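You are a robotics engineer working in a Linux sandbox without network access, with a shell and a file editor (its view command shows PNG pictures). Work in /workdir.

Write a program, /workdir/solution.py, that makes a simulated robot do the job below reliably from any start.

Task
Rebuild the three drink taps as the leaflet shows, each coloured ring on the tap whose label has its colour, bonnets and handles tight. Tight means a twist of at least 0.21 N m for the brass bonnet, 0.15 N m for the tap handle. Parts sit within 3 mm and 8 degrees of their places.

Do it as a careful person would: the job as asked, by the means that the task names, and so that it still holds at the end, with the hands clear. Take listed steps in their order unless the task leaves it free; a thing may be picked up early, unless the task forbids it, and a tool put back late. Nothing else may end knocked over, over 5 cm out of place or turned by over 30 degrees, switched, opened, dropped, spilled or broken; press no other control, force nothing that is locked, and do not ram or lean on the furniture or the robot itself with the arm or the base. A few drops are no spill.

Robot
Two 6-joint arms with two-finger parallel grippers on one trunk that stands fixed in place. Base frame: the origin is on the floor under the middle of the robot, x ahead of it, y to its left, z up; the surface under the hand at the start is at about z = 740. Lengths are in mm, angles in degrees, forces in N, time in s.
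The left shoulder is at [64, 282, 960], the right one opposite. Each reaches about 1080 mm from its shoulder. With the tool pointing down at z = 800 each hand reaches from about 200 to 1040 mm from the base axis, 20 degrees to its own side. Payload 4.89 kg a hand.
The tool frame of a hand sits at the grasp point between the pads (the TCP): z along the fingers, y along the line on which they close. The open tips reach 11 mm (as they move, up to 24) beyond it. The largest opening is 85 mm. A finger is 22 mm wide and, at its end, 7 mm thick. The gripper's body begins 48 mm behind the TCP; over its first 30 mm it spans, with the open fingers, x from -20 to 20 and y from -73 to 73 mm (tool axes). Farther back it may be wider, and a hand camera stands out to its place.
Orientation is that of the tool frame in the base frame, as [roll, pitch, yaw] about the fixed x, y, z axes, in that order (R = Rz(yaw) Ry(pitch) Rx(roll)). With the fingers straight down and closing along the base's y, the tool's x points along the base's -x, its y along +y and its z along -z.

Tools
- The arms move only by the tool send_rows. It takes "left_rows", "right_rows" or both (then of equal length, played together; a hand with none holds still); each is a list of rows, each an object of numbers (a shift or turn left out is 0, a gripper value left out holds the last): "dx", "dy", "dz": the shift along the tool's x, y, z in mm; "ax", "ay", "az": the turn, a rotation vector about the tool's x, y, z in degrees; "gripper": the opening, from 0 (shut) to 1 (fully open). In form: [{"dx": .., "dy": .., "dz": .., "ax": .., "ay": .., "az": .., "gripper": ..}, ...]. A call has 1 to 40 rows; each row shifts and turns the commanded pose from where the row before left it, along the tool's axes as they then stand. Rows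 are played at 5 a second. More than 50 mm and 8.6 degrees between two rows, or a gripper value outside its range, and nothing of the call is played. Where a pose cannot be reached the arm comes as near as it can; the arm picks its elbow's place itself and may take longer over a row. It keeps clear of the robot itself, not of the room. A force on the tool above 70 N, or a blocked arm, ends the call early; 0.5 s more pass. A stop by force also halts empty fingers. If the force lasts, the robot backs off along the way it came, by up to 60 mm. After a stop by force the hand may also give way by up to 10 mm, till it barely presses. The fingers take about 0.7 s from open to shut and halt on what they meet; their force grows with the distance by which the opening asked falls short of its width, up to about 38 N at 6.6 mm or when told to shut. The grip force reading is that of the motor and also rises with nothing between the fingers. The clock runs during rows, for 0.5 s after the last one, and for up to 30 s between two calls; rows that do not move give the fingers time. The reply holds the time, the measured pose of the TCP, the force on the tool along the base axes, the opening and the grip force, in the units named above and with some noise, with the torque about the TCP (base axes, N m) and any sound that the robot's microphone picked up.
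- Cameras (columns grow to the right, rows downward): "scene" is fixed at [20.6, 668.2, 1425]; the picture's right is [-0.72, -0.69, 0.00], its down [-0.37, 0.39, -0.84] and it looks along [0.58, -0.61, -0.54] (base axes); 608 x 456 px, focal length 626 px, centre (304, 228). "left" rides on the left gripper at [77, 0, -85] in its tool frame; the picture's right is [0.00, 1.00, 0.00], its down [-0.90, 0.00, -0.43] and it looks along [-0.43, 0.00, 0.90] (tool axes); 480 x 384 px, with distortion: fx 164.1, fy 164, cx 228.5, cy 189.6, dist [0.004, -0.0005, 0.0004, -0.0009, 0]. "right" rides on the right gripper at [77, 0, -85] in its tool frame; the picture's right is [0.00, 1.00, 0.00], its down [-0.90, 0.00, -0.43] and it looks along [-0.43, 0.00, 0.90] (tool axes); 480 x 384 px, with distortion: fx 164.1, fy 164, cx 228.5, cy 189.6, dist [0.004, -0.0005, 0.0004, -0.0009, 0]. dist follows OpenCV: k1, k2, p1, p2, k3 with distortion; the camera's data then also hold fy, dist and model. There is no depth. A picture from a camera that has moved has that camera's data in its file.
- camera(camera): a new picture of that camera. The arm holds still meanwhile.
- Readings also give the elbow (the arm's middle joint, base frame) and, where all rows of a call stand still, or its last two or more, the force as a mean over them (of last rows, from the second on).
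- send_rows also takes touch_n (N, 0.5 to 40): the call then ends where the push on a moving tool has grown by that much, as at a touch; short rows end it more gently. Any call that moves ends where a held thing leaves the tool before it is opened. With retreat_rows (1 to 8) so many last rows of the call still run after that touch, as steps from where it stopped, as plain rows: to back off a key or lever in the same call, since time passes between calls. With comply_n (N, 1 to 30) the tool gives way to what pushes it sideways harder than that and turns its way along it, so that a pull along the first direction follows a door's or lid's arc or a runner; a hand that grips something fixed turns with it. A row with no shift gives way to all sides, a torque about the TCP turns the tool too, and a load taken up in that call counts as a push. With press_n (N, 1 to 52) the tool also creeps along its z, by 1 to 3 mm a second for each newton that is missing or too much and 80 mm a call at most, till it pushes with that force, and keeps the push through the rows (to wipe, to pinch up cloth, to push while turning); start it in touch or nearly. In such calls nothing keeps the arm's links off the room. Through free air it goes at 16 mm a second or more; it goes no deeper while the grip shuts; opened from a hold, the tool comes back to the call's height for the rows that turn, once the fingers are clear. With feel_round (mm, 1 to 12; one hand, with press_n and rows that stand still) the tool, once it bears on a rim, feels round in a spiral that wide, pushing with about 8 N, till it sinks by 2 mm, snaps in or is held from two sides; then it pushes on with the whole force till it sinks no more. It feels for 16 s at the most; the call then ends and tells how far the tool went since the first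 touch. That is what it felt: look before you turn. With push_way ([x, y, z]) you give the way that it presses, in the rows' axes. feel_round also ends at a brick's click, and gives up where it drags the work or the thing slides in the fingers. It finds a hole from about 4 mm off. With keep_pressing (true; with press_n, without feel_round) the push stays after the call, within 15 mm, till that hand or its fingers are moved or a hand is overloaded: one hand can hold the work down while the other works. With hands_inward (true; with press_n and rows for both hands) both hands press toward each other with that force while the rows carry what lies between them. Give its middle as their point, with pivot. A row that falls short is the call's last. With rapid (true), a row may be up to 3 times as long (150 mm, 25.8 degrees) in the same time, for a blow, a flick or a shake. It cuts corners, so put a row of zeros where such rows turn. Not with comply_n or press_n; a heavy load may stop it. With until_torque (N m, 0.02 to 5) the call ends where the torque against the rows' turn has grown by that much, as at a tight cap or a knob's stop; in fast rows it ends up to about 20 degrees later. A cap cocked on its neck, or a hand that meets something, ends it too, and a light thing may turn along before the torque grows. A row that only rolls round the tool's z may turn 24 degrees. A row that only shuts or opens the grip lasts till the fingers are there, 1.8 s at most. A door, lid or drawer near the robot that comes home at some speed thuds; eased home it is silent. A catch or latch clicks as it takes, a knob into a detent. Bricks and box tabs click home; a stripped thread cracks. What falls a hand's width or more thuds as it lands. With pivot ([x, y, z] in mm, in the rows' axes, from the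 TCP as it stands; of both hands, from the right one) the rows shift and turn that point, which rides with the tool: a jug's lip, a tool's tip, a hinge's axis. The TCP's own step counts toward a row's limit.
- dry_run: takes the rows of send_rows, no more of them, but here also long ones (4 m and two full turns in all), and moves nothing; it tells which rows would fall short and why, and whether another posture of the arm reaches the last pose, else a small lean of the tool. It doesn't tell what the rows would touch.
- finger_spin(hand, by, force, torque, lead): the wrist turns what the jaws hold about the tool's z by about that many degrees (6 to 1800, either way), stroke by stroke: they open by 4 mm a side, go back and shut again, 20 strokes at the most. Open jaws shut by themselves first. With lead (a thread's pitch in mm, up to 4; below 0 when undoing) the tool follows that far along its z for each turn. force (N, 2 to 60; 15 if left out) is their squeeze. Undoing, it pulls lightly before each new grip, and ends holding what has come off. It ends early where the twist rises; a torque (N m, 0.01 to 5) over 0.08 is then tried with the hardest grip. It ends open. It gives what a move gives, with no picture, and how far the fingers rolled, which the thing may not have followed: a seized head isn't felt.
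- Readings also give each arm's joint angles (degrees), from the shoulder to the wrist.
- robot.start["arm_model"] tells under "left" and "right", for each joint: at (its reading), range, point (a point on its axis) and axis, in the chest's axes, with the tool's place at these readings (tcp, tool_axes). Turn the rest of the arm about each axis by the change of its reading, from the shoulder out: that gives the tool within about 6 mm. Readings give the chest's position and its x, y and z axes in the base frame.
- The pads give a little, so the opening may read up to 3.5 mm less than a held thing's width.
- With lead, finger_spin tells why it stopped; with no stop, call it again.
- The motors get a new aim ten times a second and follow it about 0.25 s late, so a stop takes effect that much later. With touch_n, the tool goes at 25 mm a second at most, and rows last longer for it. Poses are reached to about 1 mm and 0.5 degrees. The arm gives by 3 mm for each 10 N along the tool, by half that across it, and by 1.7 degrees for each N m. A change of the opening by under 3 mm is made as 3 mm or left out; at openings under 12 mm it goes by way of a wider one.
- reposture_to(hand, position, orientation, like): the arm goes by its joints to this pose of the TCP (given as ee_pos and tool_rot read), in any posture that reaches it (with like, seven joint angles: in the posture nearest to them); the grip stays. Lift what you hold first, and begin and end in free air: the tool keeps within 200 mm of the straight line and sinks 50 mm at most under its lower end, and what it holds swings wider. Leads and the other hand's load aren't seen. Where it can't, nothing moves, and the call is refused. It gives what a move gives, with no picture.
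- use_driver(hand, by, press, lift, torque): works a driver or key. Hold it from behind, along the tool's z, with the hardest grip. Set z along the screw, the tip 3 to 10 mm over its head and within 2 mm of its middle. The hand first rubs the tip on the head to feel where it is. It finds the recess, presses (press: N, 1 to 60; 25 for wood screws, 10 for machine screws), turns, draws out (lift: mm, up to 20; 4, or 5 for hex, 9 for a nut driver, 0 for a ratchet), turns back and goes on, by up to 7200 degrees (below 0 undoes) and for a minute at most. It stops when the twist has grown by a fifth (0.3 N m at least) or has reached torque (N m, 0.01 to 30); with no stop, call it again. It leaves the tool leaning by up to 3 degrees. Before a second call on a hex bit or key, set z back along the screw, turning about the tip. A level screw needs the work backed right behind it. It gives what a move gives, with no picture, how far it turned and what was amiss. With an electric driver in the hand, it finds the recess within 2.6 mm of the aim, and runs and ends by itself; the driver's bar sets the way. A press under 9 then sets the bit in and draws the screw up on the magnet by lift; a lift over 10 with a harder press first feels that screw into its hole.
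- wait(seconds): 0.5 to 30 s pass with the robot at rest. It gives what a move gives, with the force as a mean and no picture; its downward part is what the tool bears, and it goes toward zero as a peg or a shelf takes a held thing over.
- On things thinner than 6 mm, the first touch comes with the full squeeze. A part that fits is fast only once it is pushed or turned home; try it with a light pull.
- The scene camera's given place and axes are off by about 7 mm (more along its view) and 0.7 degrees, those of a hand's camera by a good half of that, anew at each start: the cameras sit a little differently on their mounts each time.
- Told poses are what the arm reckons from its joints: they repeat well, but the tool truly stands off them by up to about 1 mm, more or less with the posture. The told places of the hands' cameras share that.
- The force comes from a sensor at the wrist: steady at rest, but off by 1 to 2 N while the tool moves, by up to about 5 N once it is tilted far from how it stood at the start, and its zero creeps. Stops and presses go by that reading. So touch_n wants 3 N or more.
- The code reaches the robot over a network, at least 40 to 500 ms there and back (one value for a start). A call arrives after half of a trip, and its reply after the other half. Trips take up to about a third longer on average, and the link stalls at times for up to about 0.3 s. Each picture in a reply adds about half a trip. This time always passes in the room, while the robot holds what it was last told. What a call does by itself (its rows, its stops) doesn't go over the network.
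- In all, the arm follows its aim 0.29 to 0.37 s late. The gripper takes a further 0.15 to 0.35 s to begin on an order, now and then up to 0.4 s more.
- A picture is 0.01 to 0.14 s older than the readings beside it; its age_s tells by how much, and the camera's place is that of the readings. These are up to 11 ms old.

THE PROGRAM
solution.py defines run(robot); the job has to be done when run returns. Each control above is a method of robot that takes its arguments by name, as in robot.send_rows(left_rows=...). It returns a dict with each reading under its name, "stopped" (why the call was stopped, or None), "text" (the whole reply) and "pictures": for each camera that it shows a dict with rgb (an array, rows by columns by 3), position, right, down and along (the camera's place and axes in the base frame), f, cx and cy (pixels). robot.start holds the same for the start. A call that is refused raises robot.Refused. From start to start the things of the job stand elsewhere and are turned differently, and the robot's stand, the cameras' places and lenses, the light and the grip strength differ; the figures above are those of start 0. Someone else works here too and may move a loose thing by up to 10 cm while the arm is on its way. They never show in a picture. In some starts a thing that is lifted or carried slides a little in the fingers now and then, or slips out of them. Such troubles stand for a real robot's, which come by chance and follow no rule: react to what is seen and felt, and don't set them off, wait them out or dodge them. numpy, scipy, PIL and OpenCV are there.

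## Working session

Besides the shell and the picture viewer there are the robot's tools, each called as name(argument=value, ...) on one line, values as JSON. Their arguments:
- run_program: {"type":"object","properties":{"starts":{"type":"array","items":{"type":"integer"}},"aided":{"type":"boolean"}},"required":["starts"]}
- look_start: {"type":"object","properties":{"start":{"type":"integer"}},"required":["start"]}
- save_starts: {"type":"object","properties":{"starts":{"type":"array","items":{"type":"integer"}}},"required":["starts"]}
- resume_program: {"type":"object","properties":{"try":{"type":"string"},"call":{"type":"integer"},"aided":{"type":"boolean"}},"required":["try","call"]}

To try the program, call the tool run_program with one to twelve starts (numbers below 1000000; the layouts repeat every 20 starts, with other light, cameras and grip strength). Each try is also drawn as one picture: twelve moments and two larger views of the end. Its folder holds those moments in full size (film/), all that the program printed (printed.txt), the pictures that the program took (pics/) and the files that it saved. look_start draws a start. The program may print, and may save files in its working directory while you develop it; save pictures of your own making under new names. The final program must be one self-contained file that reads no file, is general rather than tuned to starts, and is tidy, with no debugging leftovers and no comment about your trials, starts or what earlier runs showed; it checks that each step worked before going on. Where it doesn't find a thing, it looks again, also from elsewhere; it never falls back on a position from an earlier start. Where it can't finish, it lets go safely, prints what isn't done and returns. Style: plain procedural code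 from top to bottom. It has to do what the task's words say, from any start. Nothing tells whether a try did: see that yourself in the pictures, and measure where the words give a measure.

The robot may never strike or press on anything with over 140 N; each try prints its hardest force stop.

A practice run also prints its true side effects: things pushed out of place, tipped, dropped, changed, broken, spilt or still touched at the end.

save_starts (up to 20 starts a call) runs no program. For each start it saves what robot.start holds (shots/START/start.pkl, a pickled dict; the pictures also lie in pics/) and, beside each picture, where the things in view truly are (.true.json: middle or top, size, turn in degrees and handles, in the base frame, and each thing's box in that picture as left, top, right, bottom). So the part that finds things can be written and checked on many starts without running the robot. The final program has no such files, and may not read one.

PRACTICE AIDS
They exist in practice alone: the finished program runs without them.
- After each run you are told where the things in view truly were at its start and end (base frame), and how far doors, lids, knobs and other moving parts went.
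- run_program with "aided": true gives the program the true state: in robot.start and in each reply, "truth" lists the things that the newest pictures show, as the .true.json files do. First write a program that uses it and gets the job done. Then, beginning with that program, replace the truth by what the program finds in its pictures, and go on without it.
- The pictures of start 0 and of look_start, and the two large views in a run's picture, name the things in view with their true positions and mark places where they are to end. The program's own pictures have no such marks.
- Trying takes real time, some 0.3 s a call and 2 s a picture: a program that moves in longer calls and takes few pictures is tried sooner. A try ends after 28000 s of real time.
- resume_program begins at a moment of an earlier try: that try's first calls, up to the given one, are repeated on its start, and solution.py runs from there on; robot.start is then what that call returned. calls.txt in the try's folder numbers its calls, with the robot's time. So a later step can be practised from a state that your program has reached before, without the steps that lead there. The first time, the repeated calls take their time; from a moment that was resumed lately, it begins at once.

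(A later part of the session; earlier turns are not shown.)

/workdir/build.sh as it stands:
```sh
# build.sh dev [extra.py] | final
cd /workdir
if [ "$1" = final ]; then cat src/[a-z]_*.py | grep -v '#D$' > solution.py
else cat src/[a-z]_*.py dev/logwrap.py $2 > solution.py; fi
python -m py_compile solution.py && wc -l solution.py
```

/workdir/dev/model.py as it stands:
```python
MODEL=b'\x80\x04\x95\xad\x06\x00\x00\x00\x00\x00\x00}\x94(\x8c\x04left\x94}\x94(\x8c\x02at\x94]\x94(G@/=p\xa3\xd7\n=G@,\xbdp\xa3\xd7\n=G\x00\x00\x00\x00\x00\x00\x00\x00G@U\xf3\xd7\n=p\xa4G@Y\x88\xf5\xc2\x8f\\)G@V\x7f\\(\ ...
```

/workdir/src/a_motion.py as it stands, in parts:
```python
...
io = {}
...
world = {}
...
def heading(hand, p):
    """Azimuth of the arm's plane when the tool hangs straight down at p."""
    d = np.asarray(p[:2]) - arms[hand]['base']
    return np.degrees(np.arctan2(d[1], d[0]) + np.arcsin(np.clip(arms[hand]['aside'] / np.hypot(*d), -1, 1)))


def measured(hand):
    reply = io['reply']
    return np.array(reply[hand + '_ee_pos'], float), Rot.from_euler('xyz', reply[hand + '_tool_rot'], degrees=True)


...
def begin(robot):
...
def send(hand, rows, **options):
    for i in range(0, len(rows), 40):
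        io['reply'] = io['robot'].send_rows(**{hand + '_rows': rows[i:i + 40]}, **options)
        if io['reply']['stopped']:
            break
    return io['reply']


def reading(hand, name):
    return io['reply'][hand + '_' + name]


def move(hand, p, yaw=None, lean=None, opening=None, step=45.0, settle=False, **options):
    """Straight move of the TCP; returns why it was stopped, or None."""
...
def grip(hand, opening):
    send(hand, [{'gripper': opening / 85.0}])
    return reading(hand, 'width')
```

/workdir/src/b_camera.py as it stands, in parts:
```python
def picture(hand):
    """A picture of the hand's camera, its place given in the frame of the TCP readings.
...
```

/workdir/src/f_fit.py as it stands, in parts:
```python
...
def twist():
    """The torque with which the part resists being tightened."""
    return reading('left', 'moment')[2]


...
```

```bash
cd /workdir && ls runs | tail -30 && cat dev/tr.py dev/sum.sh dev/data.py dev/x1.py dev/mont.py; ls dev; df -h /workdir | tail -1; du -sh runs; nproc
```

```text
018_start103
019_start101
019_start102
019_start104
019_start106
019_start108
019_start110
019_start111
019_start112
019_start113
019_start116
019_start118
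019_start119
020_start120
020_start125
020_start127
020_start129
021_start127
022_start121
022_start122
022_start123
022_start124
022_start126
022_start128
022_start130
022_start131
022_start132
022_start133
022_start134
022_start135
from data import *
from scipy.spatial.transform import Rotation as Rot
def show(run,since='== handle'):
    log=pickle.load(open(run+'/log.pkl','rb')); on=False; head=None; last=None
    for i,(n,kw,r) in enumerate(log):
        if n=='note':
            if kw[0].startswith(since): on=True
            if kw[0].startswith('=='): last=kw[0]
            continue
        T=r.get('truth') if n=='camera' else None
        if not T: continue
        for t in T:
            if 'head' in t['name']: head=t
        if not on: continue
        s=''
        for t in T:
            p=Rot.from_euler('z',-head['yaw'],degrees=True).apply(np.array(t['centre'])-head['centre'])+[0,19.3,0]
            if abs(p[1])<8 and t['centre'][2]>840 and ('lever' in t['name'] or 'handle' in t['name']):
                k=round(p[0]/90); y=(t['yaw']-head['yaw']+90)%180-90
                s+=f" {t['name'][4]}{k+1}({p[0]-90*k:.0f},{p[1]:.0f},z{t['foot_top_z'][0]:.0f} y{y:.0f} t{t['tilt']})"
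        if s: print(i,last,s)
if __name__=='__main__':
    for r in sys.argv[1:]: print(r); show('/workdir/runs/'+r)
for d in /workdir/runs/$1_start*; do echo "# ${d##*_start} $(head -c 200 $d/printed.txt | head -2) felt:$(grep -c felt $d/log.txt) turned:$(grep -o 'turned [0-9]*' $d/log.txt | cut -c8- | tr '\n' ' ') back:$(grep -o 'back .*' $d/log.txt | cut -c6- | tr '\n' ' ')"
grep -E "LOST|SOUND|travel|touched|again|ODD" $d/log.txt | cut -c1-190 | head -${2:-8}; done
import pickle,glob,sys,json
sys.path.insert(0,'/workdir/dev')
import numpy as np,cv2
from mont import mont
class FakeRobot:
    def __init__(s,start): s.start=start
def unpack(r):
    r=dict(r)
    if r.get('pictures'): r['pictures']={k:dict(v,rgb=cv2.imdecode(v['rgb'],1) if v['rgb'].ndim<3 else v['rgb']) for k,v in r['pictures'].items()}
    return r
def load(run,S):
    """returns start reply, list of (tag, shot, truth)"""
    log=pickle.load(open(run+'/log.pkl','rb'))
    rb=FakeRobot(unpack(log[0][2])); S.begin(rb); out=[]; tag=None
    for n,kw,r in log[1:]:
        if n=='note': tag=kw[0]; continue
        if n=='camera':
            r=unpack(r); rb.camera=lambda camera,r=r: r
            if kw['camera']=='scene': out.append((tag,r['pictures']['scene'],r.get('truth'))); continue
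            sh=S.picture(kw['camera']); sh['width']=S.io['reply'][kw['camera']+'_width']; out.append((tag,sh,r.get('truth')))
        else: S.io['reply']=r
    return rb.start,out
RUNS=sorted(glob.glob('/workdir/runs/01[89]_start*'),key=lambda s:s[-3:])
def lib(*names):
    import types
    S=types.ModuleType('S')
    for n in names: exec(compile(open(f'/workdir/src/{n}.py').read(),n,'exec'),S.__dict__)
    return S
def tr(tag):
    picture('left'); T=io['robot'].truth; p=measured('left')[0]
    s=' '.join(f"{t['name'][4]}{t['yaw']:.0f}" for t in T if np.hypot(*(np.array(t['centre'][:2])-p[:2]))<15 and ('lever' in t['name'] or 'handle' in t['name']) or 'head' in t['name'])
    print(tag,round(reading('left','tool_rot')[2]),twist(),s,end=' | ')
def main(robot):
    robot.start['arm_model']=pickle.loads(MODEL); begin(robot); world.update(parts=[],safe=935)
    tr('0')
    for k in range(8): send('left',[{'az':-2.0},{},{}]); tr('b')
    for k in range(4): send('left',[{'az':4.0},{},{}]); tr('f')
    print()
    for k in range(14): send('left',[{'az':4.0},{},{}]); tr('f')
    print()
    for k in range(8): send('left',[{'az':-2.0},{},{}]); tr('b')
    grip('left',48); tr('open')
    for k in range(3): io['reply']=robot.wait(seconds=30); tr('w')
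import sys,cv2,numpy as np
def mont(files,out,cols=3,scale=1.0,crop=None,label=True):
    ims=[]
    for f in files:
        im=cv2.imread(f) if isinstance(f,str) else f
        if crop: im=im[crop[1]:crop[3],crop[0]:crop[2]]
        im=cv2.resize(im,None,fx=scale,fy=scale,interpolation=cv2.INTER_CUBIC)
        if label and isinstance(f,str): cv2.putText(im,f.split('/')[-1][:-4],(3,14),0,0.5,(0,255,0),1)
        ims.append(im)
    h=max(i.shape[0] for i in ims);w=max(i.shape[1] for i in ims)
    rows=-(-len(ims)//cols)
    M=np.zeros((rows*h,cols*w,3),np.uint8)
    for k,i in enumerate(ims): M[k//cols*h:k//cols*h+i.shape[0],k%cols*w:k%cols*w+i.shape[1]]=i
    cv2.imwrite(out,M)
if __name__=='__main__':
    a=sys.argv
    crop=None if a[4]=='-' else [int(x) for x in a[4].split(',')]
    mont(a[5:],a[1],int(a[2]),float(a[3]),crop)
ba1.py
ba2.py
base.py
cal.npy
chk.py
cs.py
d1.py
data.py
e1.py
e10.py
e11.py
e12.py
e13.py
e14.py
e15.py
e16.py
e2.py
e3.py
e4.py
e5.py
e6.py
e7.py
e8.py
e9.py
geo.py
logwrap.py
model.py
mont.py
off.py
rough.pkl
show.sh
sum.sh
t1.py
t2.py
t3.py
top.py
tr.py
x0.npy
x1.py
/dev/vda        252G  3.0G   79G   4% /
1.5G	runs
2
```

```bash
cd /workdir && sed -i 's/|again|/|head again|/' dev/sum.sh && sh dev/sum.sh 022 6; cd dev && python tr.py 022_start122 022_start123 022_start128 022_start135 | grep -v "^[0-9]* == handle 0 $" | awk '/start/{print; next} {l[NR]=$0; print}' | tail -60
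```

```text
# 121  felt:4 turned:1113 1113 1130 1494 1508 1504  back:-0.02 -0.03 -0.02 
# 122  felt:2 turned:1088 1086 1102 1506 1505 1509  back:-0.01 -0.05 -0.33 
# 123  felt:5 turned:1144 1126 1108 1497 1492 1496  back:-0.36 -0.35 0.01 
# 124  felt:0 turned:1118 1129 1095 1499 1505 1520  back:-0.05 -0.33 -0.03 
# 126  felt:3 turned:1101 1099 1094 1497 1496 1502  back:-0.01 -0.25 -0.31 
[299|374|508s] SOUND heard thud
[299|375|510s] travel stopped stopped in row 5 (right hand): the held thing left the tool; the commanded pose is now the measured one [ 534.7 -235.1  935.5]
# 128  felt:2 turned:1104 1115 1133 1500 1504 1496  back:-0.05 -0.4 -0.38 
# 130  felt:0 turned:1133 1113 1142 1517 1517 1510  back:-0.04 -0.04 -0.07 
# 131  felt:4 turned:1084 1103 1166 1502 1515 1508  back:-0.06 -0.04 -0.05 
[342|429|623s] SOUND heard thud
[343|431|625s] travel stopped stopped in row 1 (left hand): the held thing left the tool; the commanded pose is now the measured one [ 648.6 -141.7  945.9]
[343|432|625s] LOST blue ring [ 648.6 -141.7  945.9] 0.0
# 132 Stopped: the bonnet could not be picked up. Not done: bonnet on tap 3, ring on tap 1, ring on tap 2, ring on tap 3, handle on tap 1, handle on tap 2, handle on tap 3. felt:2 turned:1104 1090  back:
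# 133  felt:3 turned:1097 1120 1098 1508 1506 1514  back:-0.03 -0.42 -0.01 
[303|379|526s] travel stopped stopped in row 4 (right hand): the held thing left the tool; the commanded pose is now the measured one [ 753.5 -285.1  925.8]
[321|400|555s] SOUND heard thud
[321|401|556s] travel stopped stopped in row 4 (right hand): the held thing left the tool; the commanded pose is now the measured one [ 619.5 -165.   807.9]
# 134  felt:1 turned:1106 1102 1100 1497 1504 1500  back:-0.03 -0.04 -0.36 
# 135  felt:4 turned:1167 1111 1096 1509 1512 1507  back:-0.32 -0.02 -0.3 
489 == handle 0  l0(1,-2,z828 y0 t2) l1(-0,-1,z829 y0 t1) l2(1,-0,z829 y0 t1)
493 == handle 0  l0(1,-2,z828 y0 t2) l1(-0,-1,z829 y0 t1) l2(1,-0,z829 y0 t1)
498 == handle 0  l0(1,-2,z828 y0 t2) l1(-0,-1,z829 y0 t1) l2(1,-0,z829 y0 t1)
503 == handle 0  l0(1,-2,z828 y0 t2) l1(-0,-1,z829 y0 t1) l2(1,-0,z829 y0 t1) h0(-1,-1,z901 y-90 t0)
550 == handle 0  l0(1,-2,z829 y0 t0) l1(-0,-1,z829 y0 t1) l2(1,-1,z829 y-1 t1) h0(1,-2,z879 y34 t0)
554 == handle 1  l0(1,-2,z829 y0 t0) l1(-0,-1,z829 y0 t1) l2(1,-1,z829 y-1 t1) h0(1,-2,z879 y34 t0)
559 == handle 1  l0(1,-2,z829 y0 t0) l1(-0,-1,z829 y0 t1) l2(1,-1,z829 y-1 t1) h0(1,-2,z879 y34 t0)
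564 == handle 1  l0(1,-2,z829 y0 t0) l1(-0,-1,z829 y0 t1) l2(1,-1,z829 y-1 t1) h0(1,-2,z879 y34 t0)
569 == handle 1  l0(1,-2,z829 y0 t0) l1(-0,-1,z829 y0 t1) l2(1,-1,z829 y-1 t1) h0(1,-2,z879 y34 t0) h1(-1,-2,z901 y-90 t0)
615 == handle 1  l0(-0,-1,z829 y0 t0) l1(-0,-1,z829 y-1 t0) l2(1,-1,z829 y-1 t1) h0(-0,-1,z879 y35 t0) h1(-0,-1,z879 y34 t0)
619 == handle 2  l0(-0,-1,z829 y0 t0) l1(-0,-1,z829 y-1 t0) l2(1,-1,z829 y-1 t1) h0(-0,-1,z879 y35 t0) h1(-0,-1,z879 y34 t0)
624 == handle 2  l0(-0,-1,z829 y0 t0) l1(-0,-1,z829 y-1 t0) l2(1,-1,z829 y-1 t1) h0(-0,-1,z879 y35 t0) h1(-0,-1,z879 y34 t0)
629 == handle 2  l0(-0,-1,z829 y0 t0) l1(-0,-1,z829 y-1 t0) l2(1,-1,z829 y-1 t1) h0(-0,-1,z879 y35 t0) h1(-0,-1,z879 y34 t0)
634 == handle 2  l0(-0,-1,z829 y0 t0) l1(-0,-1,z829 y-1 t0) l2(1,-1,z829 y-1 t1) h0(-0,-1,z879 y35 t0) h1(-0,-1,z879 y34 t0) h2(1,-0,z901 y-90 t0)
681 == handle 2  l0(-0,-1,z829 y0 t0) l1(-0,-1,z829 y-1 t0) l2(-0,0,z829 y-6 t0) h0(-0,-1,z879 y35 t0) h1(-0,-1,z879 y34 t0) h2(-0,0,z879 y37 t0)
022_start123
610 == handle 0  l0(-1,-0,z829 y0 t1) l1(-0,-1,z829 y0 t1) l2(-1,-1,z829 y-2 t1) h0(-0,2,z901 y-90 t1)
658 == handle 0  l1(-0,-1,z829 y0 t1) l2(-1,-1,z829 y-2 t2) h0(-1,-0,z879 y45 t0)
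662 == handle 1  h0(-1,-0,z879 y45 t0)
667 == handle 1  h0(-1,-0,z879 y45 t0)
672 == handle 1  h0(-1,-0,z879 y45 t0)
677 == handle 1  l2(-1,-1,z829 y-2 t2) h0(-1,-0,z879 y45 t0) h1(0,0,z901 y-90 t0)
725 == handle 1  l2(-1,-1,z829 y-2 t2) h0(-1,-0,z879 y47 t0) h1(-0,-1,z879 y47 t0)
729 == handle 2  h0(-1,-0,z879 y47 t0) h1(-0,-1,z879 y47 t0)
734 == handle 2  h0(-1,-0,z879 y47 t0) h1(-0,-1,z879 y47 t0)
739 == handle 2  h0(-1,-0,z879 y47 t0) h1(-0,-1,z879 y47 t0)
744 == handle 2  l2(-1,-1,z829 y-2 t2) h0(-1,-0,z879 y47 t0) h1(-0,-1,z879 y47 t0) h2(-0,1,z902 y-90 t0)
793 == handle 2  h0(-1,-0,z879 y51 t0) h1(-0,-1,z879 y51 t0) h2(-1,-1,z879 y42 t0)
022_start128
505 == handle 0  l0(-0,-2,z829 y0 t1) l1(-0,-1,z829 y1 t1) l2(-0,-1,z829 y0 t0)
509 == handle 0  l0(-0,-2,z829 y0 t1) l1(-0,-1,z829 y1 t1) l2(-0,-1,z829 y0 t0)
514 == handle 0  l0(-0,-2,z829 y0 t1) l1(-0,-1,z829 y1 t1) l2(-0,-1,z829 y0 t0)
519 == handle 0  l0(-0,-2,z829 y0 t1) l1(-0,-1,z829 y1 t1) l2(-0,-1,z829 y0 t0) h0(-1,-1,z901 y-90 t0)
567 == handle 0  l0(-0,-2,z829 y-1 t0) l1(-0,-1,z829 y1 t1) l2(-0,-1,z829 y0 t1) h0(-0,-2,z879 y40 t0)
571 == handle 1  l0(-0,-2,z829 y-1 t0) l1(-0,-1,z829 y1 t1) l2(-0,-1,z829 y0 t1) h0(-0,-2,z879 y40 t0)
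576 == handle 1  l0(-0,-2,z829 y-1 t0) l1(-0,-1,z829 y1 t1) l2(-0,-1,z829 y0 t1) h0(-0,-2,z879 y40 t0)
581 == handle 1  l0(-0,-2,z829 y-1 t0) l1(-0,-1,z829 y1 t1) l2(-0,-1,z829 y0 t1) h0(-0,-2,z879 y40 t0)
586 == handle 1  l0(-0,-2,z829 y-1 t0) l1(-0,-1,z829 y1 t1) l2(-0,-1,z829 y0 t1) h0(-0,-2,z879 y40 t0) h1(-1,-1,z901 y-90 t0)
638 == handle 1  l0(-0,-1,z829 y4 t0) l1(-0,-1,z829 y-9 t0) l2(-0,-1,z829 y-1 t1) h0(-0,-1,z879 y45 t0) h1(-0,-1,z879 y38 t0)
642 == handle 2  l0(-0,-1,z829 y4 t0) l1(-0,-1,z829 y-9 t0) l2(-0,-1,z829 y-1 t1) h0(-0,-1,z879 y45 t0) h1(-0,-1,z879 y38 t0)
647 == handle 2  l0(-0,-1,z829 y4 t0) l1(-0,-1,z829 y-9 t0) l2(-0,-1,z829 y-1 t1) h0(-0,-1,z879 y45 t0) h1(-0,-1,z879 y38 t0)
652 == handle 2  l0(-0,-1,z829 y4 t0) l1(-0,-1,z829 y-9 t0) l2(-0,-1,z829 y-1 t1) h0(-0,-1,z879 y45 t0) h1(-0,-1,z879 y38 t0)
657 == handle 2  l0(-0,-1,z829 y4 t0) l1(-0,-1,z829 y-9 t0) l2(-0,-1,z829 y-1 t1) h0(-0,-1,z879 y45 t0) h1(-0,-1,z879 y38 t0) h2(-0,0,z901 y-90 t1)
701 == handle 2  l0(-0,-1,z829 y5 t0) l1(-0,-1,z829 y-8 t0) l2(-0,-1,z829 y-7 t0) h0(-0,-1,z879 y46 t0) h1(-0,-1,z879 y40 t0) h2(-0,-1,z879 y42 t0)
022_start135
484 == handle 0  l0(1,-1,z829 y-1 t1) l1(0,-2,z829 y0 t2) l2(0,-1,z829 y0 t0)
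488 == handle 0  l0(1,-1,z829 y-1 t1) l1(0,-2,z829 y0 t2) l2(0,-1,z829 y0 t0)
493 == handle 0  l0(1,-1,z829 y-1 t1) l1(0,-2,z829 y0 t2) l2(0,-1,z829 y0 t0)
498 == handle 0  l0(1,-1,z829 y-1 t1) l1(0,-2,z829 y0 t2) l2(0,-1,z829 y0 t0) h0(1,-0,z900 y-90 t0)
549 == handle 0  l0(1,-0,z829 y-8 t0) l1(0,-1,z829 y0 t1) l2(0,-0,z829 y0 t1) h0(1,-0,z879 y36 t0)
553 == handle 1  l0(1,-0,z829 y-8 t0) l1(0,-1,z829 y0 t1) l2(0,-0,z829 y0 t1) h0(1,-0,z879 y36 t0)
558 == handle 1  l0(1,-0,z829 y-8 t0) l1(0,-1,z829 y0 t1) l2(0,-0,z829 y0 t1) h0(1,-0,z879 y36 t0)
563 == handle 1  l0(1,-0,z829 y-8 t0) l1(0,-1,z829 y0 t1) l2(0,-0,z829 y0 t1) h0(1,-0,z879 y36 t0)
568 == handle 1  l0(1,-0,z829 y-8 t0) l1(0,-1,z829 y0 t1) l2(0,-0,z829 y0 t1) h0(1,-0,z879 y36 t0) h1(1,2,z901 y-89 t1)
626 == handle 1  l0(1,-0,z829 y-6 t0) l1(0,-1,z829 y-2 t0) l2(0,-0,z829 y0 t1) h0(1,-0,z879 y37 t0) h1(0,-1,z879 y30 t0)
630 == handle 2  l0(1,-0,z829 y-6 t0) l1(0,-1,z829 y-2 t0) l2(0,-0,z829 y0 t1) h0(1,-0,z879 y37 t0) h1(0,-1,z879 y30 t0)
635 == handle 2  l0(1,-0,z829 y-6 t0) l1(0,-1,z829 y-2 t0) l2(0,-0,z829 y0 t1) h0(1,-0,z879 y37 t0) h1(0,-1,z879 y30 t0)
640 == handle 2  l0(1,-0,z829 y-6 t0) l1(0,-1,z829 y-2 t0) l2(0,-0,z829 y0 t1) h0(1,-0,z879 y37 t0) h1(0,-1,z879 y30 t0)
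645 == handle 2  l0(1,-0,z829 y-6 t0) l1(0,-1,z829 y-2 t0) l2(0,-0,z829 y0 t1) h0(1,-0,z879 y37 t0) h1(0,-1,z879 y30 t0) h2(0,-1,z902 y-90 t1)
705 == handle 2  l0(1,-0,z829 y-6 t0) l1(0,-1,z829 y-2 t0) l2(0,-0,z829 y-9 t0) h0(1,-0,z879 y37 t0) h1(0,-1,z879 y30 t0) h2(0,-0,z879 y34 t0)
```

```bash
cd /workdir && ls runs/022_start122; cat runs/022_start122/printed.txt | head; cut -c1-220 runs/022_start122/log.txt | tail -60
```

```text
calls.txt
film
film.png
log.pkl
log.txt
pics
printed.txt
solution.py
[317|405|522s] felt 3 [-0.05 -1.71 -0.2 ] [-0.1, 2.7, 0.8] stopped in row 5 (left hand): it sank and bears again, or is
[322|411|527s] == red ring 1
[325|415|531s] take left red ring [ 522.75 -287.75] [ 0.08 -0.48] 12 0.93 0.79 red
[328|419|537s] gripped 24.0 [ -0.43  -0.27 765.8 ]
[333|425|542s] head 1 0.92 [-0.01 -0.43]
[333|426|542s] in hand 0.79 0.75 [ 0.32 -0.01]
[335|429|547s] lowered [-0.07  0.37  0.  ] [-0.4, 1.5, 0.9] stopped in row 13 (left hand): the force
[340|435|552s] == yellow ring 2
[345|441|564s] take right yellow ring [ 736. -217.] [0.27 2.67] 71 0.87 0.77 yellow
[348|445|568s] gripped 23.6 [ -0.07  -0.37 766.4 ]
[359|457|589s] take left yellow ring [ 535. -235.] [10.12 -8.75] 0 0.02 0.0 yellow
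[367|466|600s] take left yellow ring [ 480.75 -174.  ] [-0.67 -0.34] -204 0.9 0.98 yellow
[370|470|605s] gripped 23.2 [  0.02   0.04 765.9 ]
[375|476|611s] head 2 1.0 [-0.05 -0.18]
[375|477|611s] in hand 0.78 0.79 [ 0.03 -0.01]
[377|480|616s] lowered [-0.2  -0.08  0.1 ] [0.3, 1.3, 1.1] stopped in row 13 (left hand): the force
[382|486|621s] == handle 0
[385|490|626s] rack [689.79 325.35 237.73] 0.67
[388|494|628s] rack near [-0.64  0.43  0.02] 0.55
[390|497|633s] gripped handle 28.3 [ -0.27   0.45 848.  ] [0.4, 1.4, 0.3]
[396|504|640s] head 0 0.96 [-0.35 -0.32]
[398|507|643s] lowered [-0.46  0.38  9.3 ] [-0.3, 1.3, 0.7] stopped in row 4 (left hand): the force 
[399|509|648s] felt 3 [ 0.34 -0.82  0.4 ] [-0.5, 1.0, 0.7] stopped in row 5 (left hand): it sank and bears again, or is
[400|511|651s] stroke 9 [  0.54  -1.02 966.8 ] -186 0.04 [-1.8, 3.4, 2.6] 
[404|516|663s] stroke 15 [ -0.26   0.38 961.5 ] -184 0.03 [-0.5, 1.3, 3.2] 
[408|521|677s] stroke 15 [ -0.36   0.48 961.6 ] -184 0.0 [-0.2, 1.8, 2.4] 
[412|526|690s] stroke 15 [ -0.16   0.48 959.8 ] -183 0.01 [-0.8, 1.0, 1.3] 
[416|531|702s] stroke 15 [ -0.36  -0.22 958.7 ] -132 -0.15 [0.1, 1.6, 0.6] stopped in row 14 (left hand): the torqu
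[426|542|715s] curve [0.15, 0.19, 0.22, 0.27, 0.27, 0.33, 0.4, 0.44, 0.5, 0.52]
[426|543|715s] turned 1506
[427|545|716s] back -0.01
[432|551|722s] == handle 1
[435|555|726s] rack [689.23 325.79 237.58] 0.68
[439|560|731s] rack near [-0.31  0.15  0.19] 0.5
[441|563|735s] gripped handle 28.3 [ -0.22  -0.01 848.4 ] [-0.4, 1.4, 0.0]
[447|570|743s] head 1 0.96 [ 0.44 -0.2 ]
[449|573|746s] lowered [-0.69  0.5   0.8 ] [-0.2, 1.0, 0.9] stopped in row 7 (left hand): the force 
[450|575|749s] stroke 9 [ -0.79   0.2  967.3 ] -186 0.01 [0.4, 0.8, 1.2] 
[454|580|761s] stroke 15 [ -0.59   0.5  959.5 ] -190 0.03 [0.0, 0.9, 3.5] 
[458|585|773s] stroke 15 [ -0.49  -0.4  959.7 ] -190 0.02 [0.4, 0.4, 2.8] 
[462|590|785s] stroke 15 [ -0.39  -0.2  958.  ] -190 0.01 [-0.5, 0.7, 2.4] 
[466|595|798s] stroke 15 [  0.01   0.5  956.  ] -133 -0.16 [0.5, 1.4, 1.4] stopped in row 14 (left hand): the torqu
[477|607|812s] curve [0.15, 0.13, 0.19, 0.19, 0.27, 0.28, 0.35, 0.41, 0.44, 0.49, 0.54]
[477|608|812s] turned 1505
[478|610|813s] back -0.05
[483|616|820s] == handle 2
[486|620|824s] rack [689.19 325.62 237.65] 0.79
[490|625|828s] rack near [ 0.1  -0.05 -0.16] 0.69
[492|628|832s] gripped handle 28.3 [ -0.13  -0.26 847.8 ] [0.5, 1.7, 0.2]
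[498|635|840s] head 2 0.96 [-0.59 -0.35]
[500|638|844s] lowered [ 0.17 -0.33  0.2 ] [-0.6, 1.4, 1.1] stopped in row 7 (left hand): the force 
[501|640|846s] stroke 9 [ -0.13  -0.53 966.6 ] -186 0.01 [0.1, 1.3, 2.9] 
[505|645|858s] stroke 15 [ -0.53  -0.33 961.5 ] -194 0.0 [0.5, 1.4, 3.8] 
[509|650|870s] stroke 15 [  0.27  -0.43 961.  ] -195 0.0 [-0.9, 0.6, 3.5] 
[513|655|882s] stroke 15 [ -0.13  -0.13 960.8 ] -195 0.02 [0.2, 0.9, 0.6] 
[517|660|893s] stroke 15 [ -0.03   0.07 959.9 ] -139 -0.16 [-0.6, 1.8, 1.2] stopped in row 14 (left hand): the torqu
[529|673|908s] curve [0.16, 0.21, 0.23, 0.25, 0.33, 0.4, 0.4, 0.44, 0.45, 0.48, 0.47, 0.51]
[529|674|908s] turned 1509
[530|676|910s] back -0.33
[537|684|922s] END
```

```bash
cd /workdir && grep -n -E "handle|stroke|curve|back" runs/022_start135/log.txt | tail -34 | cut -c1-170; cat runs/021_start127/printed.txt | fold -w 220 | head -30; head -c 300 dev/model.py
```

```text
78:[304|382|555s] curve [0.39, 0.26, 0.41]
101:[380|481|691s] == handle 0
104:[388|492|705s] gripped handle 28.5 [  0.69  -0.22 848.2 ] [0.1, 1.3, -0.5]
108:[398|506|724s] stroke 8 [ -1.14  -0.77 966.9 ] -179 0.04 [0.5, 0.5, 1.3] 
109:[402|511|737s] stroke 15 [  0.16   0.13 960.2 ] -175 0.05 [-0.6, 0.3, 1.8] 
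110:[406|516|750s] stroke 15 [ -0.24  -0.07 957.5 ] -174 0.03 [-0.3, 0.9, 2.2] 
111:[410|521|763s] stroke 15 [  0.26   0.13 955.7 ] -175 0.03 [-0.8, 0.7, 3.4] 
112:[414|526|777s] stroke 15 [  0.36   0.03 955.1 ] -157 -0.24 [-0.6, 1.1, -0.3] stopped in row 15 (left hand): the torqu
113:[419|532|784s] curve on [0.25, 0.31, 0.34, 0.38, 0.44]
114:[423|537|793s] stroke 15 [  0.26  -0.47 955.3 ] 153 -0.43 [-0.6, 1.0, -1.3] stopped in row 2 (left hand): the torque
115:[426|541|798s] curve [0.48, 0.5, 0.52]
117:[427|544|799s] back -0.32
118:[432|550|806s] == handle 1
121:[441|562|820s] gripped handle 28.5 [ -0.1   -0.42 848.9 ] [0.0, 0.3, -1.0]
125:[451|576|839s] stroke 8 [  0.03  -0.01 967.4 ] -179 0.04 [0.2, -1.0, 2.4] 
126:[455|581|852s] stroke 15 [  0.23   0.69 961.1 ] -183 0.02 [-0.5, 0.6, 2.2] 
127:[459|586|866s] stroke 15 [  0.53   0.39 958.4 ] -183 0.04 [0.0, -0.1, 2.1] 
128:[463|591|880s] stroke 15 [  0.33   0.79 956.2 ] -183 0.03 [-0.1, 1.6, 1.9] 
129:[467|596|892s] stroke 15 [ -0.07   0.19 954.2 ] -140 -0.1 [0.7, -0.7, -1.0] stopped in row 14 (left hand): the torqu
130:[478|608|908s] curve on [0.12, 0.14, 0.15, 0.18, 0.21, 0.21, 0.26, 0.31, 0.34, 0.4, 0.41]
131:[482|613|918s] stroke 15 [ -0.07   0.49 954.3 ] 146 -0.03 [-0.4, 0.3, -0.7] stopped in row 2 (left hand): the torque
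132:[486|618|924s] curve [0.05, 0.12, 0.48, 0.55]
134:[487|621|925s] back -0.02
135:[492|627|932s] == handle 2
138:[501|639|946s] gripped handle 28.5 [  0.09  -0.39 848.  ] [0.2, 0.2, -0.1]
142:[511|653|968s] stroke 8 [  0.93  -0.01 966.6 ] -179 0.04 [0.8, -4.2, 2.8] 
143:[515|658|982s] stroke 15 [ -0.37   0.79 958.8 ] -191 0.02 [0.1, -0.7, 1.7] 
144:[519|663|996s] stroke 15 [ -0.07   0.89 955.6 ] -190 0.04 [-0.5, 0.1, 2.5] 
145:[523|668|1009s] stroke 15 [  0.03   0.49 952.5 ] -190 0.03 [-0.4, -1.5, 2.7] 
146:[527|673|1021s] stroke 15 [ -0.47   0.19 949.2 ] -135 -0.08 [-0.2, -0.8, 0.1] stopped in row 14 (left hand): the torqu
147:[541|688|1041s] curve on [0.07, 0.09, 0.08, 0.1, 0.11, 0.11, 0.16, 0.2, 0.19, 0.24, 0.27, 0.33, 0.38, 0.44]
148:[545|693|1052s] stroke 15 [ -0.17   0.59 949.5 ] 138 -0.41 [-0.3, 0.7, -0.8] stopped in row 2 (left hand): the torque
149:[548|697|1056s] curve [0.46, 0.49, 0.51]
151:[549|700|1057s] back -0.3
0 20 0.52 h-72 l-83 h-38 | b 21 -0.17 h-72 l-82 h-37 | b 23 -0.04 h-72 l-80 h-35 | b 25 -0.06 h-72 l-78 h-33 | b 27 -0.05 h-72 l-76 h-31 | b 29 -0.03 h-72 l-74 h-29 | b 31 -0.01 h-72 l-72 h-27 | b 33 -0.01 h-72 l-70 h-25
 | b 35 -0.03 h-72 l-68 h-23 | f 31 0.03 h-72 l-72 h-27 | f 27 0.03 h-72 l-76 h-31 | f 23 0.13 h-72 l-80 h-35 | f 20 0.51 h-72 l-83 h-38 | 
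f 16 0.57 h-72 l-84 h-42 | f 12 0.48 h-72 l-84 h-42 | f 8 0.52 h-72 l-84 h-42 | f 4 0.49 h-72 l-84 h-43 | f 0 0.51 h-72 l-84 h-43 | f -4 0.53 h-72 l-84 h-44 | f -8 0.51 h-72 l-84 h-44 | f -11 0.49 h-72 l-84 h-45 | f -12 
0.34 h-72 l-84 h-45 | f -12 0.25 h-72 l-84 h-45 | f -12 0.26 h-72 l-84 h-45 | f -12 0.26 h-72 l-84 h-45 | f -12 0.28 h-72 l-84 h-45 | f -12 0.36 h-72 l-83 h-45 | 
b -12 -0.34 h-72 l-82 h-44 | b -9 -0.31 h-72 l-81 h-43 | b -8 -0.18 h-72 l-79 h-41 | b -5 -0.09 h-72 l-77 h-39 | b -3 -0.05 h-72 l-75 h-37 | b -1 0.0 h-72 l-73 h-35 | b 1 -0.01 h-72 l-71 h-33 | b 3 0.0 h-72 l-69 h-30 | o
pen 3 0.03 h-72 l-69 h-30 | w 3 0.02 h-72 l-69 h-30 | w 3 0.02 h-72 l-69 h-30 | w 3 0.03 h-72 l-69 h-30 | MODEL=b'\x80\x04\x95\xad\x06\x00\x00\x00\x00\x00\x00}\x94(\x8c\x04left\x94}\x94(\x8c\x02at\x94]\x94(G@/=p\xa3\xd7\n=G@,\xbdp\xa3\xd7\n=G\x00\x00\x00\x00\x00\x00\x00\x00G@U\xf3\xd7\n=p\xa4G@Y\x88\xf5\xc2\x8f\\)G@V\x7f\\(\xf5\xc2\x8fG@/G\xae\x14z\xe1He\x8c\x05range\x94]\x94(]\x94(G\xc0e@\x00\x00\x00\x
```

```bash
cd /workdir && cat > dev/x2.py <<'EOF'
def tr(tag):
    picture('left'); T=io['robot'].truth; p=measured('left')[0]
    hy=[t['yaw'] for t in T if 'head' in t['name']][0]
    s=' '.join(f"{t['name'][4]}{(t['yaw']-hy+90)%180-90:.0f}" for t in T if np.hypot(*(np.array(t['centre'][:2])-p[:2]))<15 and ('lever' in t['name'] or 'handle' in t['name']))
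    print(tag,round(reading('left','tool_rot')[2]),twist(),s,f'H{hy:.0f}',end=' | ')
def main(robot):
    robot.start['arm_model']=pickle.loads(MODEL); begin(robot); world.update(parts=[],safe=935)
    tr('0')
    p=measured('left')[0]
    grip('left',45); move('left',(*p[:2],958),heading('left',p)+100,settle=True); grip('left',0); tr('regrip')
    for aim in (0.2,0.28,0.36,0.44,0.5):
        print('\nAIM',aim)
        for k in range(14):
            send('left',[{'az':3.0},{},{}]); tr('f')
            if twist()>aim: break
        for k in range(5):
            send('left',[{'az':-2.5},{},{}]); tr('b')
EOF
sh build.sh dev "dev/model.py dev/x2.py"; sed -n 525,530p runs/022_start135/calls.txt | cut -c1-200
```

```text
984 solution.py
525 1015.5 s send_rows
526 1017.1 s send_rows
527 1021.0 s send_rows
528 1022.4 s send_rows
529 1023.9 s send_rows
530 1025.3 s send_rows
```

resume_program(try="022_start135", call=527, aided=true)

```text
start 135: the program ran to its end; ended at 1145 s after 131 calls; force stops 0; side effects: tp handle2 is still touched; picture: runs/023_start135/film.png
truly, at the start (base frame, mm): tap head middle [614.0, 68.0, 796.0], turned -93.0 degrees; tap lever middle [564.0, 286.0, 777.0], turned -76.0 degrees; nylon bush middle [498.0, 49.0, 744.0], turned 6.0 degrees; blue ring middle [661.0, -375.0, 747.0], turned -162.0 degrees; tap lever middle [623.0, 300.0, 777.0], turned -76.0 degrees; nylon bush middle [370.0, -122.0, 744.0], turned -69.0 degrees; red ring middle [638.0, -180.0, 747.0], turned -87.0 degrees; tap lever middle [681.0, 314.0, 777.0], turned -76.0 degrees; nylon bush middle [501.0, -124.0, 744.0], turned 108.0 degrees; yellow ring middle [426.0, -164.0, 747.0], turned -2.0 degrees; brass bonnet middle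 [412.0, 18.0, 750.0], turned -145.0 degrees; tap handle middle [550.0, 345.0, 810.0], turned 104.0 degrees; brass bonnet middle [564.0, -115.0, 750.0], turned 82.0 degrees; tap handle middle [609.0, 359.0, 810.0], turned 104.0 degrees; brass bonnet middle [474.0, -342.0, 750.0], turned 118.0 degrees; tap handle middle [667.0, 373.0, 810.0], turned 104.0 degrees
truly, at the end (base frame, mm): tap head middle [613.0, 69.0, 796.0], turned -93.0 degrees; blue ring middle [598.0, 160.0, 872.0], turned -178.0 degrees; red ring middle [593.0, 70.0, 872.0], turned -68.0 degrees; yellow ring middle [589.0, -19.0, 872.0], turned -2.0 degrees; brass bonnet middle [598.0, 160.0, 854.0], turned -152.0 degrees; tap handle middle [598.0, 160.0, 925.0], turned -55.0 degrees; brass bonnet middle [593.0, 70.0, 854.0], turned 16.0 degrees; tap handle middle [593.0, 70.0, 925.0], turned -63.0 degrees; brass bonnet middle [589.0, -20.0, 854.0], turned 110.0 degrees; tap handle middle [589.0, -20.0, 925.0], turned -56.0 degrees; tap leaflet middle [825.0, -16.0, 873.0], turned -92.0 degrees; drying rack middle [616.0, 330.0, 758.0], turned -76.0 degrees
0 45 -0.08 l-7 h89 H-93 | regrip -108 0.01 l-6 h89 H-93 | 
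AIM 0.2
f -111 0.07 l-7 h86 H-93 | f -114 0.07 l-7 h83 H-93 | f -117 0.08 l-7 h80 H-93 | f -120 0.09 l-7 h77 H-93 | f -123 0.11 l-7 h74 H-93 | f -126 0.11 l-7 h71 H-93 | f -129 0.12 l-8 h68 H-93 | f -132 0.15 l-8 h65 H-93 | f -135 0.16 l-8 h62 H-93 | f -138 0.16 l-8 h59 H-93 | f -141 0.19 l-8 h57 H-93 | f -144 0.21 l-8 h53 H-93 | b -142 -0.08 l-8 h55 H-93 | b -140 -0.15 l-7 h58 H-93 | b -137 -0.12 l-7 h60 H-93 | b -135 -0.12 l-7 h63 H-93 | b -132 -0.12 l-6 h65 H-93 | 
AIM 0.28
f -134 0.17 l-7 h63 H-93 | f -138 0.18 l-7 h60 H-93 | f -140 0.2 l-7 h57 H-93 | f -144 0.23 l-8 h54 H-93 | f -146 0.25 l-8 h51 H-93 | f -149 0.27 l-8 h48 H-93 | f -152 0.28 l-8 h45 H-93 | f -155 0.32 l-9 h42 H-93 | b -154 -0.22 l-8 h44 H-93 | b -151 -0.21 l-8 h46 H-93 | b -149 -0.2 l-7 h49 H-93 | b -146 -0.19 l-7 h51 H-93 | b -144 -0.18 l-7 h54 H-93 | 
AIM 0.36
f -146 0.24 l-7 h52 H-93 | f -149 0.27 l-8 h49 H-93 | f -152 0.29 l-8 h46 H-93 | f -155 0.31 l-8 h43 H-93 | f -158 0.36 l-9 h40 H-93 | f -161 0.38 l-9 h37 H-93 | b -159 -0.28 l-8 h38 H-93 | b -157 -0.27 l-8 h41 H-93 | b -154 -0.23 l-8 h43 H-93 | b -152 -0.25 l-7 h46 H-93 | b -149 -0.2 l-7 h48 H-93 | 
AIM 0.44
f -151 0.29 l-7 h46 H-93 | f -154 0.31 l-8 h43 H-93 | f -157 0.37 l-8 h40 H-93 | f -160 0.38 l-9 h37 H-93 | f -163 0.42 l-9 h34 H-93 | f -166 0.43 l-9 h32 H-93 | f -169 0.48 l-9 h29 H-93 | b -168 -0.39 l-9 h30 H-93 | b -166 -0.31 l-8 h32 H-93 | b -163 -0.28 l-8 h35 H-93 | b -160 -0.32 l-7 h37 H-93 | b -158 -0.31 l-7 h40 H-93 | 
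AIM 0.5
f -160 0.39 l-7 h38 H-93 | f -163 0.41 l-8 h35 H-93 | f -165 0.44 l-8 h32 H-93 | f -168 0.49 l-9 h29 H-93 | f -172 0.52 l-9 h26 H-93 | b -170 -0.41 l-9 h27 H-93 | b -168 -0.38 l-8 h30 H-93 | b -165 -0.36 l-8 h32 H-93 | b -163 -0.33 l-7 h35 H-93 | b -160 -0.35 l-7 h37 H-93 |
```

```bash
cd /workdir && cat > dev/x2.py <<'EOF'
def tr(tag):
    picture('left'); T=io['robot'].truth; p=measured('left')[0]
    H=[t for t in T if 'head' in t['name']][0]; hy=H['yaw']
    s=' '.join(f"{t['name'][4]}{(t['yaw']-hy+90)%180-90:.0f}" for t in T if np.hypot(*(np.array(t['centre'][:2])-p[:2]))<15 and ('lever' in t['name'] or 'handle' in t['name']))
    print(tag,round(reading('left','tool_rot')[2]),twist(),s,f'H{hy:.0f}',H['centre'][:2],reading('left','contact_force'),end=' | ')
def main(robot):
    robot.start['arm_model']=pickle.loads(MODEL); begin(robot); world.update(parts=[],safe=935)
    tr('0')
    p=measured('left')[0]
    grip('left',45); move('left',(*p[:2],958),heading('left',p)+100,settle=True); grip('left',0); tr('regrip')
    def up(aim):
        for k in range(30):
            send('left',[{'az':3.0},{},{}])
            if twist()>aim: break
        tr('\nf')
    up(0.4)
    send('left',[{'az':-1.0},{},{}]); tr('b')
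    for k in range(3):
        io['reply']=robot.wait(seconds=5); tr('w')
        send('left',[{'az':-0.7},{},{}]); tr('b')
    for axis,d in (('dx',2.0),('dy',2.0),('dz',1.5)):
        up(0.4)
        send('left',[{'az':-1.0},{},{}]); tr('b')
        for k in range(3):
            send('left',[{axis:d},{},{axis:-2*d,'az':-0.5},{},{axis:2*d,'az':-0.5},{},{axis:-2*d,'az':-0.5},{},{axis:d},{},{}]); tr(axis)
EOF
sh build.sh dev "dev/model.py dev/x2.py"
```

```text
992 solution.py
```

resume_program(try="022_start135", call=527, aided=true)

```text
start 135: the program ran to its end; ended at 1128 s after 71 calls; force stops 0; side effects: tp handle2 is still touched; picture: runs/024_start135/film.png
truly, at the start (base frame, mm): tap head middle [614.0, 68.0, 796.0], turned -93.0 degrees; tap lever middle [564.0, 286.0, 777.0], turned -76.0 degrees; nylon bush middle [498.0, 49.0, 744.0], turned 6.0 degrees; blue ring middle [661.0, -375.0, 747.0], turned -162.0 degrees; tap lever middle [623.0, 300.0, 777.0], turned -76.0 degrees; nylon bush middle [370.0, -122.0, 744.0], turned -69.0 degrees; red ring middle [638.0, -180.0, 747.0], turned -87.0 degrees; tap lever middle [681.0, 314.0, 777.0], turned -76.0 degrees; nylon bush middle [501.0, -124.0, 744.0], turned 108.0 degrees; yellow ring middle [426.0, -164.0, 747.0], turned -2.0 degrees; brass bonnet middle [412.0, 18.0, 750.0], turned -145.0 degrees; tap handle middle [550.0, 345.0, 810.0], turned 104.0 degrees; brass bonnet middle [564.0, -115.0, 750.0], turned 82.0 degrees; tap handle middle [609.0, 359.0, 810.0], turned 104.0 degrees; brass bonnet middle [474.0, -342.0, 750.0], turned 118.0 degrees; tap handle middle [667.0, 373.0, 810.0], turned 104.0 degrees
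truly, at the end (base frame, mm): tap head middle [613.0, 69.0, 796.0], turned -93.0 degrees; blue ring middle [598.0, 160.0, 872.0], turned -178.0 degrees; red ring middle [593.0, 70.0, 872.0], turned -68.0 degrees; yellow ring middle [589.0, -19.0, 872.0], turned -1.0 degrees; brass bonnet middle [598.0, 160.0, 854.0], turned -152.0 degrees; tap handle middle [598.0, 159.0, 925.0], turned -55.0 degrees; brass bonnet middle [593.0, 70.0, 854.0], turned 16.0 degrees; tap handle middle [593.0, 70.0, 925.0], turned -63.0 degrees; brass bonnet middle [589.0, -20.0, 854.0], turned 111.0 degrees; tap handle middle [589.0, -20.0, 925.0], turned -58.0 degrees; tap leaflet middle [825.0, -16.0, 873.0], turned -92.0 degrees; drying rack middle [616.0, 330.0, 758.0], turned -76.0 degrees
0 45 -0.08 h89 H-93 [613.0, 69.0] [-0.2, -0.8, 0.1] | regrip -108 0.01 h89 H-93 [613.0, 69.0] [1.5, -0.9, 0.0] | 
f -164 0.41 h33 H-93 [613.0, 69.0] [0.2, -0.1, 1.3] | b -164 0.02 h33 H-93 [613.0, 69.0] [-0.1, 0.0, 1.0] | w -164 0.1 h33 H-93 [613.0, 69.0] [-0.1, 0.1, 0.9] | b -164 -0.17 h33 H-93 [613.0, 69.0] [0.1, 0.3, 1.1] | w -164 0.01 h34 H-93 [613.0, 69.0] [0.0, -0.1, 0.9] | b -164 -0.15 h34 H-93 [613.0, 69.0] [0.2, -0.2, 0.9] | w -163 -0.01 h34 H-93 [613.0, 69.0] [0.2, -0.1, 1.2] | b -163 -0.31 h35 H-93 [613.0, 69.0] [0.4, 0.1, 1.3] | 
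f -164 0.44 h33 H-93 [613.0, 69.0] [0.5, -0.4, 1.4] | b -164 0.0 h33 H-93 [613.0, 69.0] [0.7, 0.3, 1.5] | dx -163 -0.28 h34 H-93 [613.0, 69.0] [0.7, 0.4, 1.3] | dx -162 -0.32 h35 H-93 [613.0, 69.0] [0.7, 0.1, 1.2] | dx -160 -0.27 h37 H-93 [613.0, 69.0] [0.8, 0.1, 0.9] | 
f -162 0.42 h35 H-93 [613.0, 69.0] [0.2, -0.2, 1.6] | b -162 0.01 h35 H-93 [613.0, 69.0] [0.8, 0.1, 1.4] | dy -161 -0.26 h37 H-93 [613.0, 69.0] [0.5, 0.0, 2.0] | dy -159 -0.27 h38 H-93 [613.0, 69.0] [0.0, 0.0, 1.5] | dy -158 -0.2 h39 H-93 [613.0, 69.0] [0.5, 0.6, 2.1] | 
f -165 0.5 h32 H-93 [613.0, 69.0] [0.0, 0.3, 1.5] | b -166 -0.18 h32 H-93 [613.0, 69.0] [0.2, -0.1, 1.2] | dz -164 -0.31 h33 H-93 [613.0, 69.0] [-0.1, 0.3, -1.5] | dz -163 -0.27 h34 H-93 [613.0, 69.0] [-0.2, 0.8, -1.1] | dz -161 -0.25 h35 H-93 [613.0, 69.0] [-0.2, 0.1, -1.3] |
```

```bash
cd /workdir && cat > dev/x2.py <<'EOF'
def tr(tag):
    picture('left'); T=io['robot'].truth; p=measured('left')[0]
    H=[t for t in T if 'head' in t['name']][0]; hy=H['yaw']
    s=' '.join(f"{t['name'][4]}{(t['yaw']-hy+90)%180-90:.0f}" for t in T if np.hypot(*(np.array(t['centre'][:2])-p[:2]))<15 and ('lever' in t['name'] or 'handle' in t['name']))
    print(tag,round(reading('left','tool_rot')[2]),twist(),s,end=' | ')
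def main(robot):
    robot.start['arm_model']=pickle.loads(MODEL); begin(robot); world.update(parts=[],safe=935)
    tr('0'); robot.camera(camera='scene'); robot.camera(camera='right'); tr('0')
    p=measured('left')[0]
    grip('left',45); move('left',(*p[:2],958),heading('left',p)+100,settle=True); grip('left',0); tr('regrip')
    def up(aim):
        for k in range(30):
            send('left',[{'az':3.0},{},{}])
            if twist()>aim: break
        tr('\nf')
    up(0.5)
    for k in range(12): send('left',[{'az':-3},{},{}]); tr('b')
    up(0.33)
    for k in range(6): send('left',[{'az':-0.06}]*25); tr('slow')
    up(0.33)
    for k in range(4): send('left',[{'az':-3},{},{'az':2},{},{'az':-3},{},{'az':2},{},{'az':-3},{},{'az':2},{},{}]); tr('rock')
EOF
sh build.sh dev "dev/model.py dev/x2.py"
```

```text
988 solution.py
```

resume_program(try="022_start135", call=527, aided=true)

```text
start 135: the program ran to its end; ended at 1152 s after 86 calls; force stops 0; side effects: tp handle2 is still touched; picture: runs/025_start135/film.png
truly, at the start (base frame, mm): tap head middle [614.0, 68.0, 796.0], turned -93.0 degrees; tap lever middle [564.0, 286.0, 777.0], turned -76.0 degrees; nylon bush middle [498.0, 49.0, 744.0], turned 6.0 degrees; blue ring middle [661.0, -375.0, 747.0], turned -162.0 degrees; tap lever middle [623.0, 300.0, 777.0], turned -76.0 degrees; nylon bush middle [370.0, -122.0, 744.0], turned -69.0 degrees; red ring middle [638.0, -180.0, 747.0], turned -87.0 degrees; tap lever middle [681.0, 314.0, 777.0], turned -76.0 degrees; nylon bush middle [501.0, -124.0, 744.0], turned 108.0 degrees; yellow ring middle [426.0, -164.0, 747.0], turned -2.0 degrees; brass bonnet middle [412.0, 18.0, 750.0], turned -145.0 degrees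; tap handle middle [550.0, 345.0, 810.0], turned 104.0 degrees; brass bonnet middle [564.0, -115.0, 750.0], turned 82.0 degrees; tap handle middle [609.0, 359.0, 810.0], turned 104.0 degrees; brass bonnet middle [474.0, -342.0, 750.0], turned 118.0 degrees; tap handle middle [667.0, 373.0, 810.0], turned 104.0 degrees
truly, at the end (base frame, mm): tap head middle [613.0, 69.0, 796.0], turned -93.0 degrees; blue ring middle [598.0, 160.0, 872.0], turned -177.0 degrees; red ring middle [593.0, 70.0, 872.0], turned -68.0 degrees; yellow ring middle [589.0, -19.0, 872.0], turned -1.0 degrees; brass bonnet middle [598.0, 160.0, 854.0], turned -152.0 degrees; tap handle middle [598.0, 160.0, 925.0], turned -55.0 degrees; brass bonnet middle [593.0, 70.0, 854.0], turned 16.0 degrees; tap handle middle [593.0, 70.0, 925.0], turned -63.0 degrees; brass bonnet middle [589.0, -20.0, 854.0], turned 110.0 degrees; tap handle middle [589.0, -20.0, 925.0], turned -40.0 degrees; tap leaflet middle [825.0, -16.0, 873.0], turned -92.0 degrees; drying rack middle [616.0, 330.0, 758.0], turned -76.0 degrees
0 45 -0.08 h89 | 0 45 -0.08 h89 | regrip -108 -0.01 h89 | 
f -170 0.53 h28 | b -169 -0.37 h29 | b -166 -0.33 h32 | b -163 -0.34 h35 | b -160 -0.33 h38 | b -157 -0.29 h41 | b -154 -0.28 h44 | b -151 -0.25 h47 | b -148 -0.24 h50 | b -145 -0.2 h53 | b -142 -0.19 h56 | b -139 -0.16 h59 | b -136 -0.13 h62 | 
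f -156 0.35 h42 | slow -155 -0.19 h42 | slow -154 -0.26 h44 | slow -152 -0.24 h45 | slow -151 -0.17 h46 | slow -149 -0.22 h48 | slow -148 -0.26 h49 | 
f -156 0.34 h41 | rock -153 0.33 h44 | rock -150 0.29 h47 | rock -147 0.26 h50 | rock -144 0.19 h53 |
```

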